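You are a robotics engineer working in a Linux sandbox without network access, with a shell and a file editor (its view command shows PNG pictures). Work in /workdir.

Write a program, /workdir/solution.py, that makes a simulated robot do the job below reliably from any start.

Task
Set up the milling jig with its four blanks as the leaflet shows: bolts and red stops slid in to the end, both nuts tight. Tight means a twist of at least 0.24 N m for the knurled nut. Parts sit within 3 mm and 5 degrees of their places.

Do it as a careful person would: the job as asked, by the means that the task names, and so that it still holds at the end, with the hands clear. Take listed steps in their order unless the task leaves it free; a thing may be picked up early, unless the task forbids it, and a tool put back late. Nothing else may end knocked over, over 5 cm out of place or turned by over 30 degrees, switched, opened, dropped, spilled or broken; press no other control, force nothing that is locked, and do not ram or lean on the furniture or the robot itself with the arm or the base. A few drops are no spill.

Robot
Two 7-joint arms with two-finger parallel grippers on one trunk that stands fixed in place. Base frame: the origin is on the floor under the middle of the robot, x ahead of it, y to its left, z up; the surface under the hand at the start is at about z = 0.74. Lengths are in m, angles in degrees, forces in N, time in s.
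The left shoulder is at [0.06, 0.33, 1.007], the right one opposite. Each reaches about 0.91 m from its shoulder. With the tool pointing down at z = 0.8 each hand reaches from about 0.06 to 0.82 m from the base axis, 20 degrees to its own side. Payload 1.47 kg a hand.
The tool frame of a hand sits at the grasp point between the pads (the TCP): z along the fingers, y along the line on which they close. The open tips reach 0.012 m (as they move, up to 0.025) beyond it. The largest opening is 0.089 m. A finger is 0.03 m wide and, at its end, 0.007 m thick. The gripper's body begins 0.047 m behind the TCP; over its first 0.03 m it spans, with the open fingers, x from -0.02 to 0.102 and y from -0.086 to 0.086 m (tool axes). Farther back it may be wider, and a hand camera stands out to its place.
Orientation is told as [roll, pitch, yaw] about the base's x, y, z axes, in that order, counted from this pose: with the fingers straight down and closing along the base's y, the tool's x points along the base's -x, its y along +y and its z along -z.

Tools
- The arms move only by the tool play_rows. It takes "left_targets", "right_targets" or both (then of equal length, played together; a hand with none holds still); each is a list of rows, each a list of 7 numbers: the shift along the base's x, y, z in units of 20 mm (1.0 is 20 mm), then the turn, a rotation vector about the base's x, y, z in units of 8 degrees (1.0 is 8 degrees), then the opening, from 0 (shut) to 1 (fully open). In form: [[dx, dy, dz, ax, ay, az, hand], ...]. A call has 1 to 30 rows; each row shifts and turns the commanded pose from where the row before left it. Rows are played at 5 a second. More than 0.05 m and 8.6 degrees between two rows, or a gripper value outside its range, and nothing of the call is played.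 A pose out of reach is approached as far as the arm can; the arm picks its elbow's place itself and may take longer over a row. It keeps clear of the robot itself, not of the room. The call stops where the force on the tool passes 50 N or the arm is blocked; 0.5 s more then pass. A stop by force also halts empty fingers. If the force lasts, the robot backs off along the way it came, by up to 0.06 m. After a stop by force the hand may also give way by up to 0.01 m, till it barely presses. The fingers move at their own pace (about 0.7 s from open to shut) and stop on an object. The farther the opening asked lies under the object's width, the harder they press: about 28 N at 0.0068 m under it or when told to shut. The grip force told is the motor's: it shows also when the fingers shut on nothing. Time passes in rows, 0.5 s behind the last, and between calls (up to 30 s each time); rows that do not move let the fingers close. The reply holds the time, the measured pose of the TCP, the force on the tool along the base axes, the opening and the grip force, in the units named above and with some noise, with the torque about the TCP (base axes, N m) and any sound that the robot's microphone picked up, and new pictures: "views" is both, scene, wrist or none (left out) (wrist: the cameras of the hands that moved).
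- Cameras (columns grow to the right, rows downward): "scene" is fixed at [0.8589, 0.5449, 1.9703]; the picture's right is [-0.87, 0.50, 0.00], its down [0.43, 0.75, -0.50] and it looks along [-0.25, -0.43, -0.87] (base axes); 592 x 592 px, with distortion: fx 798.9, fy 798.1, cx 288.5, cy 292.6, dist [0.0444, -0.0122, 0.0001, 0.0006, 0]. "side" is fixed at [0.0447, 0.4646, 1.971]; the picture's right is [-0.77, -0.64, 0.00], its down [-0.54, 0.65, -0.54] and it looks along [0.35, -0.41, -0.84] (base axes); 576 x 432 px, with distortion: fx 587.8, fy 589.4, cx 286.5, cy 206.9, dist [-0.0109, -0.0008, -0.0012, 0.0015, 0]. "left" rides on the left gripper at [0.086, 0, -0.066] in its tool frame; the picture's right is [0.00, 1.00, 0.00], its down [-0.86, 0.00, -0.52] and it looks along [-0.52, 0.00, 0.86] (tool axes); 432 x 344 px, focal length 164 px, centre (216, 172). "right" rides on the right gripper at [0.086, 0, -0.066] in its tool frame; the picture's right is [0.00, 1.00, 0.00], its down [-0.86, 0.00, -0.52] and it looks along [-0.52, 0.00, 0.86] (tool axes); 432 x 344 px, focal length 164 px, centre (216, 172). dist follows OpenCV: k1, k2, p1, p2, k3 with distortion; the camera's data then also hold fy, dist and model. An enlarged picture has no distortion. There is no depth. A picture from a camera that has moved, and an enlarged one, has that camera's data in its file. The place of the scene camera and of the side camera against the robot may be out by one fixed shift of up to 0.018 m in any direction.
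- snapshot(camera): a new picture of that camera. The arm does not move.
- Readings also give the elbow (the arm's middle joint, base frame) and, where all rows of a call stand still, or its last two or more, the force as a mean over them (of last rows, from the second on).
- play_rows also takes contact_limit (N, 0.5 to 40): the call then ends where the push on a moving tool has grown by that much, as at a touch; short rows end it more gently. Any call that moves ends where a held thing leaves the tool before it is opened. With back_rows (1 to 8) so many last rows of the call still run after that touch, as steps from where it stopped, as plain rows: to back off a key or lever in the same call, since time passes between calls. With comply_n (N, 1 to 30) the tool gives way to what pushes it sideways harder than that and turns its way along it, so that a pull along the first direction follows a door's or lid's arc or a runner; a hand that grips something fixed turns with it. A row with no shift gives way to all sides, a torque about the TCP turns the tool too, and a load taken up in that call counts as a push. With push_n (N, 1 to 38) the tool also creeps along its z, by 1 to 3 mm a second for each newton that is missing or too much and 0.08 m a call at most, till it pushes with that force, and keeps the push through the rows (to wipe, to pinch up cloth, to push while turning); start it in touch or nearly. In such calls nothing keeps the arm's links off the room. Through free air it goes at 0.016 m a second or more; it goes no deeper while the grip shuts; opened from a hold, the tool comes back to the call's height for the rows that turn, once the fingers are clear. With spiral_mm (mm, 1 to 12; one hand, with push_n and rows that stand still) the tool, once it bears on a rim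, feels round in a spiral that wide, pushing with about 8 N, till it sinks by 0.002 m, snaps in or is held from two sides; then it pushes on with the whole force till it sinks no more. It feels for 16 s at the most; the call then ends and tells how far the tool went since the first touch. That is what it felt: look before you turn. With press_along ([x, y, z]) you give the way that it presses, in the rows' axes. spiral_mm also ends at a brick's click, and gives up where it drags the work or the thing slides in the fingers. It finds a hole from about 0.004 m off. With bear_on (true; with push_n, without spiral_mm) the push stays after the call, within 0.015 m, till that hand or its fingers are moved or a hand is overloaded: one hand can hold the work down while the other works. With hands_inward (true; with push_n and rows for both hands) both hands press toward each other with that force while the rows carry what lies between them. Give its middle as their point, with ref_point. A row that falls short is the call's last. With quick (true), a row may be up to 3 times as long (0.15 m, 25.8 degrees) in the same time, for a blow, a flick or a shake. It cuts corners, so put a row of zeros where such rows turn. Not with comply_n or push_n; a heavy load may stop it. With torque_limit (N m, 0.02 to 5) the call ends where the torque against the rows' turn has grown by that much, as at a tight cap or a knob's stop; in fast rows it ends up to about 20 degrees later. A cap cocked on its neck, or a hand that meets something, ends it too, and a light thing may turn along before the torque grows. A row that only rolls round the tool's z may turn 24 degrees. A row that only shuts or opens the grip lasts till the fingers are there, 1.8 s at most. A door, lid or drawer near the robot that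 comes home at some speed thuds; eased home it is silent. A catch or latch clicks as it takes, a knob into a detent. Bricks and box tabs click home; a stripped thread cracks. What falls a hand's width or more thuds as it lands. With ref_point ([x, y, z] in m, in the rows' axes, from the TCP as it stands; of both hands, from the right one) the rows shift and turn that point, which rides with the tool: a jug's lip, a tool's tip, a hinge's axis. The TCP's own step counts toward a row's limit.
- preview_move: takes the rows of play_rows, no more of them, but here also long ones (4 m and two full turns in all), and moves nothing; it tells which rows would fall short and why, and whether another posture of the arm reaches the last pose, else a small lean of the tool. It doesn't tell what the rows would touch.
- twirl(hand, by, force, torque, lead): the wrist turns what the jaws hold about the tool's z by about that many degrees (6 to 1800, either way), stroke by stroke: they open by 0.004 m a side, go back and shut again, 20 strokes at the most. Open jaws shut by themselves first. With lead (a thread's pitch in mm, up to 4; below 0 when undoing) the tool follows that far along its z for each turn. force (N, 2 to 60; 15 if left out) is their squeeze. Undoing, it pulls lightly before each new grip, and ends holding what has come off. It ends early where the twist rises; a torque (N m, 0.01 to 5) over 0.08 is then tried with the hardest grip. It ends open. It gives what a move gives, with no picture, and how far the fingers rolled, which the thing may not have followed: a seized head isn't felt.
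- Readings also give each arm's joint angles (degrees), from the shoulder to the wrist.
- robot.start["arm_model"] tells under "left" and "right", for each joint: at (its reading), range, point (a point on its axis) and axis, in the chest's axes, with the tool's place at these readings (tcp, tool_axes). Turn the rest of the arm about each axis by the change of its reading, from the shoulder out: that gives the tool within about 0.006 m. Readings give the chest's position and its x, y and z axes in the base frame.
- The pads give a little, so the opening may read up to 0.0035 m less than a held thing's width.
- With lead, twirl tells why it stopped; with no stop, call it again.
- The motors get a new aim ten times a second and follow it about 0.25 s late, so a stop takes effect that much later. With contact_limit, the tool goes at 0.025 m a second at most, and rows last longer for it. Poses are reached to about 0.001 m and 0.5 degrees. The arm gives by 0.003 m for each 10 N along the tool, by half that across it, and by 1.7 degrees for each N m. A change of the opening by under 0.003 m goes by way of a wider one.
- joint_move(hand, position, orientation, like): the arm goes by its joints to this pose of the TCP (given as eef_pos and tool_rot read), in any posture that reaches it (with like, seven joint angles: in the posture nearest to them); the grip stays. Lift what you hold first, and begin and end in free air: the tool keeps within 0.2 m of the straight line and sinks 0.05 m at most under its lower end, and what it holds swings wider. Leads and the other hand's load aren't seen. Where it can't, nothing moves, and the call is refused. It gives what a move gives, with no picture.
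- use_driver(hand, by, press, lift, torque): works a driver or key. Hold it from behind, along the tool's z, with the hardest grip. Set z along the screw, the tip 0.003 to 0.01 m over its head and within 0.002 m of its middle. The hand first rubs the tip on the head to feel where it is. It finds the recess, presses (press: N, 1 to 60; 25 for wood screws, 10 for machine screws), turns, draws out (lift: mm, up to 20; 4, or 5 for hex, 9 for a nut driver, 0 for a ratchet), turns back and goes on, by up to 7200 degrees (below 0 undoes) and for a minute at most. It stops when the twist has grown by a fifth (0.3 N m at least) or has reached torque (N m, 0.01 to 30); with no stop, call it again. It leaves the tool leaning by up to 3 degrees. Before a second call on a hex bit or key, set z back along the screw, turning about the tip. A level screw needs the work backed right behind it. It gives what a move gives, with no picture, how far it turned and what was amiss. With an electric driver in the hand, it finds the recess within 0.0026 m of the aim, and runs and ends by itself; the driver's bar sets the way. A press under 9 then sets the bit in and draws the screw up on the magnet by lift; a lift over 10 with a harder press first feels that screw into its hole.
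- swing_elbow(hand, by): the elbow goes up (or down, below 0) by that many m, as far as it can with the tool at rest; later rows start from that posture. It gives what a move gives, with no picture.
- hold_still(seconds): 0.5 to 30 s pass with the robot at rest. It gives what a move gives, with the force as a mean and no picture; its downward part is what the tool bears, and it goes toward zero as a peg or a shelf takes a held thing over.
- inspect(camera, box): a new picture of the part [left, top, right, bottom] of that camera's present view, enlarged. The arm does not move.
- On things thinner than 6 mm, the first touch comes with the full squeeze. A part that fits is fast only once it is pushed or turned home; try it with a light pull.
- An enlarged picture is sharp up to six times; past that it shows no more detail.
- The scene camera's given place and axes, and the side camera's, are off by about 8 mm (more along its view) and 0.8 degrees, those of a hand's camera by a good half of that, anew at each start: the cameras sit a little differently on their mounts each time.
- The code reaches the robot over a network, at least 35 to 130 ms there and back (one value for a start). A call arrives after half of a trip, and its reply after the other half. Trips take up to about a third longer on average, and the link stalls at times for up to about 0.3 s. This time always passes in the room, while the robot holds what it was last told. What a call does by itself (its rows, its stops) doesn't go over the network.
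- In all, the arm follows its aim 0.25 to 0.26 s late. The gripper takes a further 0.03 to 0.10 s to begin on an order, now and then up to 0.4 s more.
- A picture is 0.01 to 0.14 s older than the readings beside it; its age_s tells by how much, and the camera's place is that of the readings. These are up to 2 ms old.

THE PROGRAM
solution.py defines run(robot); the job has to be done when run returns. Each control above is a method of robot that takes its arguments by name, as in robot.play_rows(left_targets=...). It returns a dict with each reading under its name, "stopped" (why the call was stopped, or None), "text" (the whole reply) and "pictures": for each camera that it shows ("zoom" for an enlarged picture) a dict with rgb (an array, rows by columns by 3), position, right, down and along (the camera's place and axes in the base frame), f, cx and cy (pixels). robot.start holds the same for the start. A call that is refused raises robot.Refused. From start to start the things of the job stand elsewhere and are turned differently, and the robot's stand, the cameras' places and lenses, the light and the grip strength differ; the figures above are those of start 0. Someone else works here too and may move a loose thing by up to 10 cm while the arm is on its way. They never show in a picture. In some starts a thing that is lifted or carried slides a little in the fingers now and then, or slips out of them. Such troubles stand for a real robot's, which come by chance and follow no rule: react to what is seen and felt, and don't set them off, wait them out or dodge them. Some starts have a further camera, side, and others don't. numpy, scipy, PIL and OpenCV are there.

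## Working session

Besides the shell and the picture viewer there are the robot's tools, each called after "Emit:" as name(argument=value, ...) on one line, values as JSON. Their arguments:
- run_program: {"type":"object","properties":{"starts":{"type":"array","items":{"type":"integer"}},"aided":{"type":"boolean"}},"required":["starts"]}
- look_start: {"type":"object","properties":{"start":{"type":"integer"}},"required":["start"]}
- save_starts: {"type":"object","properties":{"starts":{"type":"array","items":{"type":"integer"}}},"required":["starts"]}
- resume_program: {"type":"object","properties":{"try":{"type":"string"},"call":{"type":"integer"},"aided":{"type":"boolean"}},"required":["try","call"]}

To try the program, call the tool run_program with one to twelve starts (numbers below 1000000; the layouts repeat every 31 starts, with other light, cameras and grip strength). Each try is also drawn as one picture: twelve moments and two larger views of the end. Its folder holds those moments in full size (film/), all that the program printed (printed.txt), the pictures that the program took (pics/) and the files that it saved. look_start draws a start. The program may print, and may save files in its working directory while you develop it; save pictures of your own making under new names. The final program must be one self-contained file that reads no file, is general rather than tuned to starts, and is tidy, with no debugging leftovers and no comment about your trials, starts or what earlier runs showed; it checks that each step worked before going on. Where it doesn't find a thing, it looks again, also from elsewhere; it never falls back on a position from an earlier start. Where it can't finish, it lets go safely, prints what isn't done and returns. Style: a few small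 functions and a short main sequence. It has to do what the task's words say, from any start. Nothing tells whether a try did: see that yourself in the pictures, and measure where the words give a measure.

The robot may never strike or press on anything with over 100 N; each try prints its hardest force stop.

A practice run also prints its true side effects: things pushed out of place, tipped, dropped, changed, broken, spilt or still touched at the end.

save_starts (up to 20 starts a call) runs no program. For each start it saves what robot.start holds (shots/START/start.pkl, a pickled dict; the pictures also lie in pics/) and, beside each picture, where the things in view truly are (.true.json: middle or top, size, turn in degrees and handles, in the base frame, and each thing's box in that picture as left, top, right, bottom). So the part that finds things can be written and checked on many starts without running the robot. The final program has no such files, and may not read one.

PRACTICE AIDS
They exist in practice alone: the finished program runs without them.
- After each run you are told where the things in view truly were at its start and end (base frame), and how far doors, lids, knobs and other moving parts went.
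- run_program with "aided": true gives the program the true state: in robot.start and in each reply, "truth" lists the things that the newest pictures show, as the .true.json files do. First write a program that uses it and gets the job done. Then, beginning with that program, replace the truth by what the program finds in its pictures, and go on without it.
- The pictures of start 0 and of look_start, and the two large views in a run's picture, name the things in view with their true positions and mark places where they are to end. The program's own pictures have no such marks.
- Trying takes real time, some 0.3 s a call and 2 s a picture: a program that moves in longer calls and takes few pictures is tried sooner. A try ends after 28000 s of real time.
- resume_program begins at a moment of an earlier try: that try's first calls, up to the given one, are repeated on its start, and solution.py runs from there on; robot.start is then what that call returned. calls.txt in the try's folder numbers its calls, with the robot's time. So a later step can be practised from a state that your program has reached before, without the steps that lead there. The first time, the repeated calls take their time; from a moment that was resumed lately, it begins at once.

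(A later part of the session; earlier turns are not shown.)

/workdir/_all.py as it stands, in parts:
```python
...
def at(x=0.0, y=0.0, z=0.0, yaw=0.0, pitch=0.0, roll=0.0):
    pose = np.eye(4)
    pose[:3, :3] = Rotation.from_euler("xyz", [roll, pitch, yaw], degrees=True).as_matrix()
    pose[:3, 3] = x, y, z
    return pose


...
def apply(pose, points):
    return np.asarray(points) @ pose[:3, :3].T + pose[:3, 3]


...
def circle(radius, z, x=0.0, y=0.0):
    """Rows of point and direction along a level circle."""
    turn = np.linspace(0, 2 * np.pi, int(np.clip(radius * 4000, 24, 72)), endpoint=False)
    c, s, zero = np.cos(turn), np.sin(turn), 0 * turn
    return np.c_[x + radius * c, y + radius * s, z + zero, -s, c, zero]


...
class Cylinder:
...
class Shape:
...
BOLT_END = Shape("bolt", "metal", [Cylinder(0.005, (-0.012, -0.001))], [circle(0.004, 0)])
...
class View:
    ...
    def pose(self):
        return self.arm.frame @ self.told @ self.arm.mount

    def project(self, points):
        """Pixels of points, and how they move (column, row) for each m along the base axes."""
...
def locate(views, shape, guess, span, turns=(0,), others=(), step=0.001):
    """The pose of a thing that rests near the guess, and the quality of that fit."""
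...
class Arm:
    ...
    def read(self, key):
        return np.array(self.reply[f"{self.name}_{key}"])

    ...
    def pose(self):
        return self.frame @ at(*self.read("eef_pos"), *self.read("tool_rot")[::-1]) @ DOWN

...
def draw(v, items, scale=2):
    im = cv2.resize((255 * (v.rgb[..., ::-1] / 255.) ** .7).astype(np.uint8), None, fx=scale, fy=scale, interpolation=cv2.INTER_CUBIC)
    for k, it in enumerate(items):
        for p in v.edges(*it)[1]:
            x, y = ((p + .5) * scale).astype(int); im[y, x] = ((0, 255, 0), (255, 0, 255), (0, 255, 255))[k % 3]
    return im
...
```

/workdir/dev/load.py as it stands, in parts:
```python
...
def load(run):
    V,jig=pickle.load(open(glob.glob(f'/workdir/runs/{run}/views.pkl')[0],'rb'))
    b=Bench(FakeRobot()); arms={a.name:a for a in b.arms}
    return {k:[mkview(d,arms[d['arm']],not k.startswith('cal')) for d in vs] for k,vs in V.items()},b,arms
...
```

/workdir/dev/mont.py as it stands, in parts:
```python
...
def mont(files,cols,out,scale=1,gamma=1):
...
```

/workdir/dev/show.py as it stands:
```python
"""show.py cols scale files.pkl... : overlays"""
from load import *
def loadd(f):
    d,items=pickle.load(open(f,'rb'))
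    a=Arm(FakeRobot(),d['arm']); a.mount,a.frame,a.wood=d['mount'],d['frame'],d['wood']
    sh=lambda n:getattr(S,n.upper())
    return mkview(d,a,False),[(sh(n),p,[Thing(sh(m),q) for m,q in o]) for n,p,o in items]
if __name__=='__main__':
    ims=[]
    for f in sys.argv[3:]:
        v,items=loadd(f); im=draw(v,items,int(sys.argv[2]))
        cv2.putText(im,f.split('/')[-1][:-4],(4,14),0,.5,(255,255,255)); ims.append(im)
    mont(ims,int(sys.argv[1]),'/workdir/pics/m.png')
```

View /workdir/pics/m.png

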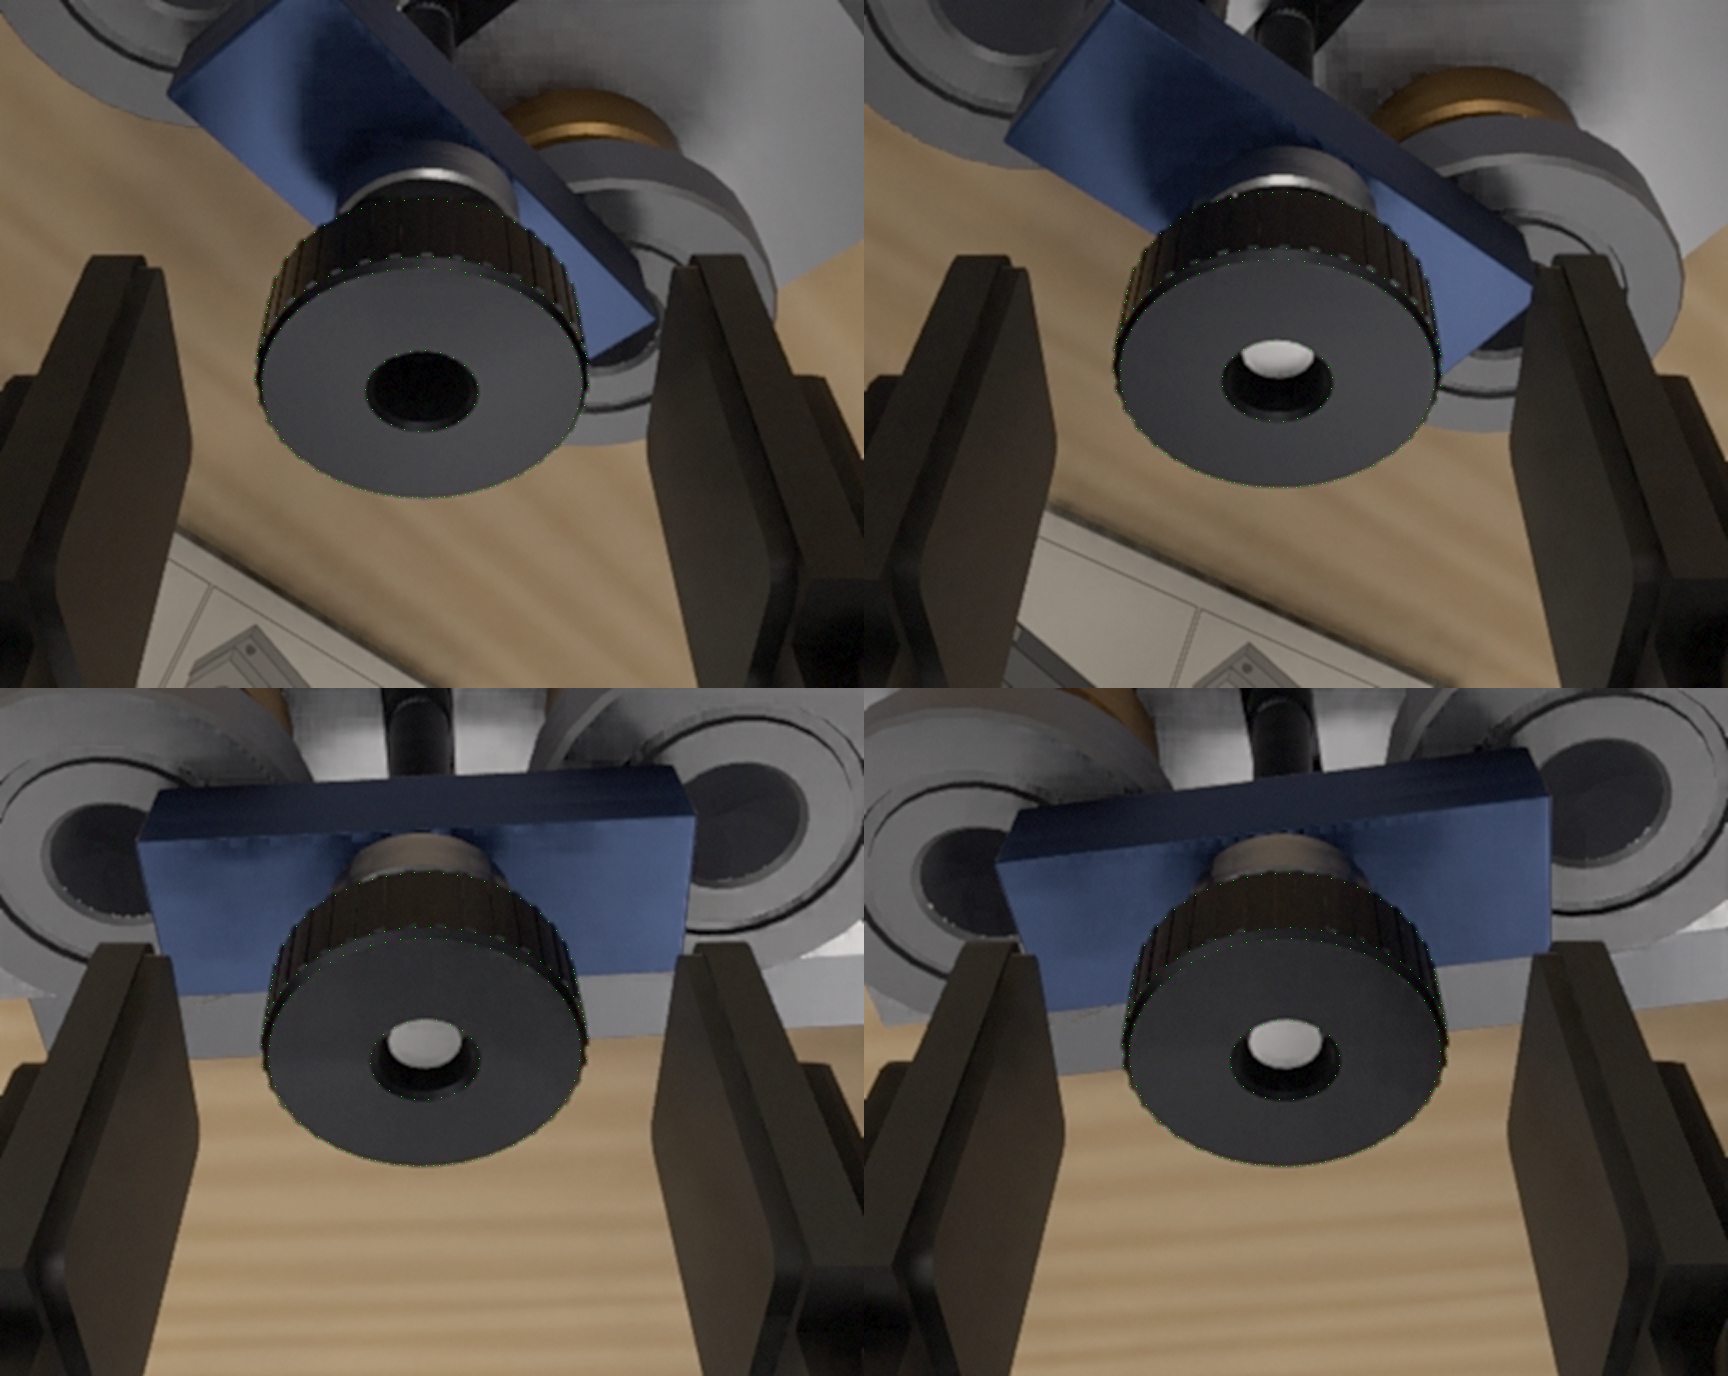

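```bash
cd /workdir/dev; cat t9.py; time python t9.py 2>&1 | tail -60
```

```text
from load import *
import os
def desc(p):
    T=p.part.pose@p.grasp; G=p.seat.pose@at(yaw=p.turn)@p.grasp
    return '%-6s %-5s room %5.1f from %s yaw %4.0f lean %2.0f w %.0f shift %.0f psi %3.0f -> %s yaw %4.0f psi %3.0f'%(p.part.shape.name,p.arm.name,p.room*1000,p.part.pose[:2,3].round(3),angles(T@DOWN)[0],tilt(T@DOWN),p.width*1000,1000*norm((p.grasp@at(z=tip_depth(p.width)))[:2,3]-[p.part.shape.grip[0],0]),p.arm.winding(T),p.seat.pose[:2,3].round(3),angles(G@DOWN)[0],p.arm.winding(G))
def simulate(b,verbose=True):
    n=0;worst=1
    for seat in seats(b.jig):
        for k in range(4):
            t=time.time(); p=next_plan(b,seat); n+=1
            if p is None or p.arm is None: print('NO PLAN',seat.shape.name); return
            worst=min(worst,p.room)
            if verbose or p.room<.003: print(desc(p),'' if p.seat is seat else 'ASIDE','%.1fs'%(time.time()-t))
            p.part.pose=p.seat.pose@at(yaw=p.turn)
            if p.seat is seat: b.loose.remove(p.part); b.mounted.append(p.part); break
        else: print('LOOP'); return
    print('moves',n,'worst',worst)
if __name__=='__main__':
  for run in sys.argv[1:]:
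    f=f'/workdir/dev/map_{run}.pkl'
    V,b,arms=load(run)
    if not os.path.exists(f):
        b.jig,q=find_jig(V['left'])
        for n in arms: calibrate(arms[n],V['cal'+n][:3]+V[n],b.jig)
        views=V['left']+V['right']; b.furniture=find_furniture(views,b.jig); b.scan(views)
        pickle.dump((b.jig,[(t.shape.name,t.pose) for t in b.furniture],[(t.shape.name,t.pose) for t in b.loose]),open(f,'wb'))
    b.jig,F,L=pickle.load(open(f,'rb'))
    b.furniture,b.loose=([Thing(getattr(S,n.upper()),p) for n,p in X] for X in(F,L))
    simulate(b)
real	0m0.936s
user	0m1.068s
sys	0m0.072s
```

```bash
cd /workdir/dev; cat > t11.py <<'E'
from show import *
import glob
jig=pickle.load(open('/workdir/runs/010_start0/state_00509.2.pkl','rb'))[0]
ims=[]
variants={'old':BOLT_END,
 'a':Shape("bolt","metal",[Cylinder(0.005,(-0.012,-0.001))],[circle(0.004,0)]),
 'b':Shape("bolt","metal",[],[circle(0.004,0)]),
 'c':Shape("bolt","metal",[],[circle(0.0038,0)]),
 'd':Shape("bolt","metal",[],[circle(0.0042,0)]),
 'e':Shape("bolt","metal",[],[circle(0.0036,0)]),
}
for n,y in(('028_measure_clamp',.09),('031_measure_clamp',-.09),('034_measure_washer',.09),('037_measure_washer',-.09),('033_sight_washer',.09),('036_sight_washer',-.09),('039_sight_nut',.09)):
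    v,_=loadd(f'/workdir/runs/010_start0/d{n}.pkl')
    out=[]
    for k,sh in variants.items():
        p,s=locate([v],sh,jig@at(0,y,.12),.003,step=.0005)
        out.append('%s %s %.2f'%(k,((inv(jig)@p)[:2,3]*1000-[0,y*1000]).round(1),s))
    print(n,out)
    p,s=locate([v],BOLT_END,jig@at(0,y,.12),.003,step=.0005)
    im=draw(v,[(BOLT_END,p)],6); c=(v.project(apply(p,[[0,0,-.004]]))[0][0]*6).astype(int)
    h=int(6*v.f*.014/norm(v.pose[:3,3]-p[:3,3]))
    ims.append(cv2.resize(im[c[1]-h:c[1]+h,c[0]-h:c[0]+h],(400,400),interpolation=cv2.INTER_NEAREST))
mont(ims,4,'/workdir/pics/m.png')
E
python t11.py
```

```text
028_measure_clamp ['old [ 0.2 -1.1] 0.47', 'a [ 0.2 -1.1] 0.47', 'b [ 0.2 -1.1] 0.41', 'c [ 0.2 -1.2] 0.40', 'd [ 0.2 -0.8] 0.31', 'e [-0.3 -1. ] 0.24']
031_measure_clamp ['old [ 0.4 -0. ] 0.54', 'a [ 0.4 -0. ] 0.54', 'b [ 0.4 -0. ] 0.51', 'c [ 0.4 -0.3] 0.45', 'd [0.6 0. ] 0.46', 'e [0.7 0.3] 0.29']
034_measure_washer ['old [ 0.2 -0.6] 0.34', 'a [ 0.2 -0.6] 0.34', 'b [ 0.2 -0.6] 0.38', 'c [ 0.4 -0.4] 0.33', 'd [ 0.  -0.5] 0.27', 'e [ 0.7 -0.5] 0.29']
037_measure_washer ['old [1.5 0.1] 0.37', 'a [1.5 0.1] 0.37', 'b [ 0.4 -0.2] 0.33', 'c [ 0.6 -0.2] 0.33', 'd [ 0.2 -0.2] 0.24', 'e [ 0.9 -0.2] 0.25']
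033_sight_washer ['old [ 0.  -0.8] 0.38', 'a [ 0.  -0.8] 0.38', 'b [ 0.1 -0.8] 0.38', 'c [ 0.2 -0.9] 0.39', 'd [-0.1 -0.7] 0.35', 'e [ 0.4 -1.1] 0.37']
036_sight_washer ['old [ 0.2 -0.1] 0.37', 'a [ 0.2 -0.1] 0.37', 'b [ 0.2 -0.1] 0.35', 'c [ 0.2 -0.2] 0.38', 'd [0.5 0.3] 0.38', 'e [ 0.4 -0.3] 0.37']
039_sight_nut ['old [-0.  -0.5] 0.43', 'a [-0.  -0.5] 0.43', 'b [ 0.  -0.5] 0.38', 'c [ 0.  -0.5] 0.40', 'd [ 0.1 -0.1] 0.32', 'e [ 0.2 -0.4] 0.40']
```

View /workdir/pics/m.png

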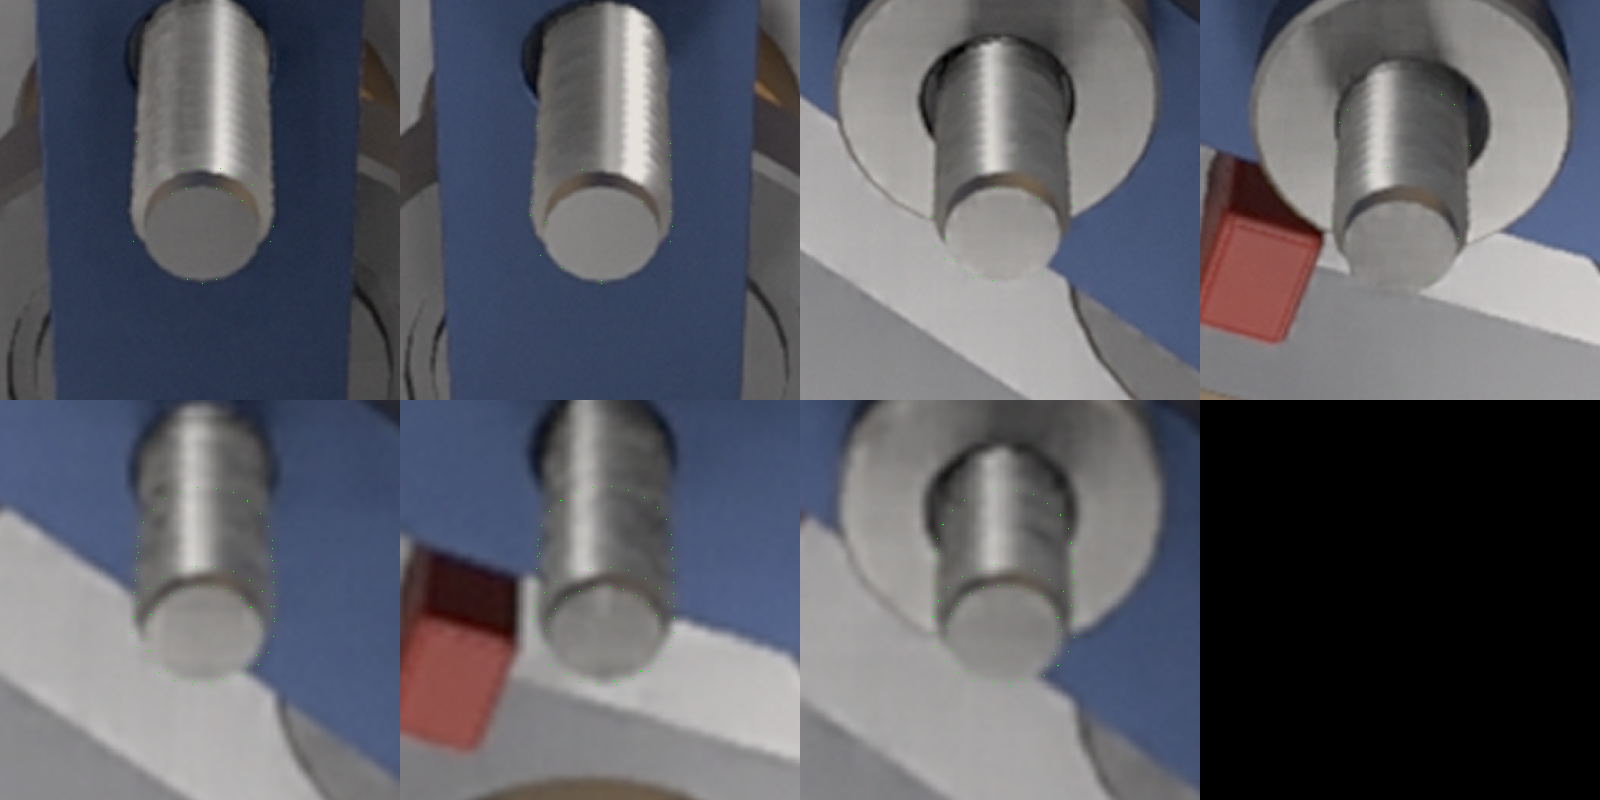

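```bash
cd /workdir/dev; python - <<'E'
s=open('t11.py').read()
a=s.index("variants=");b=s.index("for n,y")
s=s[:a]+'''variants={'old':BOLT_END,
 'a':Shape("bolt","metal",[Cylinder(0.00475,(-0.016,-0.0015))],[circle(0.004,0)]),
 'b':Shape("bolt","metal",[Cylinder(0.0048,(-0.016,-0.0012))],[circle(0.004,0)]),
 'c':Shape("bolt","metal",[Cylinder(0.0047,(-0.016,-0.001))],[circle(0.004,0)]),
 'd':Shape("bolt","metal",[Cylinder(0.0048,(-0.016,-0.0018))],[circle(0.0039,0)]),
 'e':Shape("bolt","metal",[Cylinder(0.0049,(-0.016,-0.0015))],[circle(0.004,0)]),
}
'''+s[b:]
open('t11.py','w').write(s)
E
python t11.py
```

```text
028_measure_clamp ['old [ 0.2 -1.1] 0.47', 'a [ 0.1 -1.2] 0.49', 'b [ 0.2 -1.1] 0.53', 'c [-0.1 -1.1] 0.46', 'd [ 0.2 -1.2] 0.47', 'e [ 0.2 -1.1] 0.48']
031_measure_clamp ['old [ 0.4 -0. ] 0.54', 'a [0.4 0. ] 0.52', 'b [ 0.3 -0. ] 0.55', 'c [0.4 0. ] 0.59', 'd [ 0.3 -0. ] 0.48', 'e [ 0.4 -0. ] 0.52']
034_measure_washer ['old [ 0.2 -0.6] 0.34', 'a [ 0.2 -0.6] 0.43', 'b [ 0.2 -0.6] 0.45', 'c [ 0.2 -0.6] 0.49', 'd [ 0.4 -0.4] 0.42', 'e [ 0.2 -0.5] 0.40']
037_measure_washer ['old [1.5 0.1] 0.37', 'a [ 0.5 -0.2] 0.42', 'b [ 0.4 -0.2] 0.42', 'c [ 0.4 -0.2] 0.46', 'd [ 0.5 -0.2] 0.45', 'e [ 0.5 -0.2] 0.38']
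033_sight_washer ['old [ 0.  -0.8] 0.38', 'a [-0.  -0.8] 0.42', 'b [ 0.  -0.8] 0.43', 'c [ 0.1 -0.8] 0.43', 'd [-0.  -0.8] 0.40', 'e [ 0.  -0.8] 0.41']
036_sight_washer ['old [ 0.2 -0.1] 0.37', 'a [ 0.2 -0.2] 0.41', 'b [ 0.3 -0.1] 0.41', 'c [ 0.3 -0.1] 0.43', 'd [ 0.2 -0.2] 0.39', 'e [ 0.3 -0.1] 0.36']
039_sight_nut ['old [-0.  -0.5] 0.43', 'a [-0.  -0.5] 0.47', 'b [ 0.  -0.5] 0.46', 'c [ 0.  -0.5] 0.49', 'd [-0.  -0.5] 0.45', 'e [ 0.  -0.5] 0.43']
```

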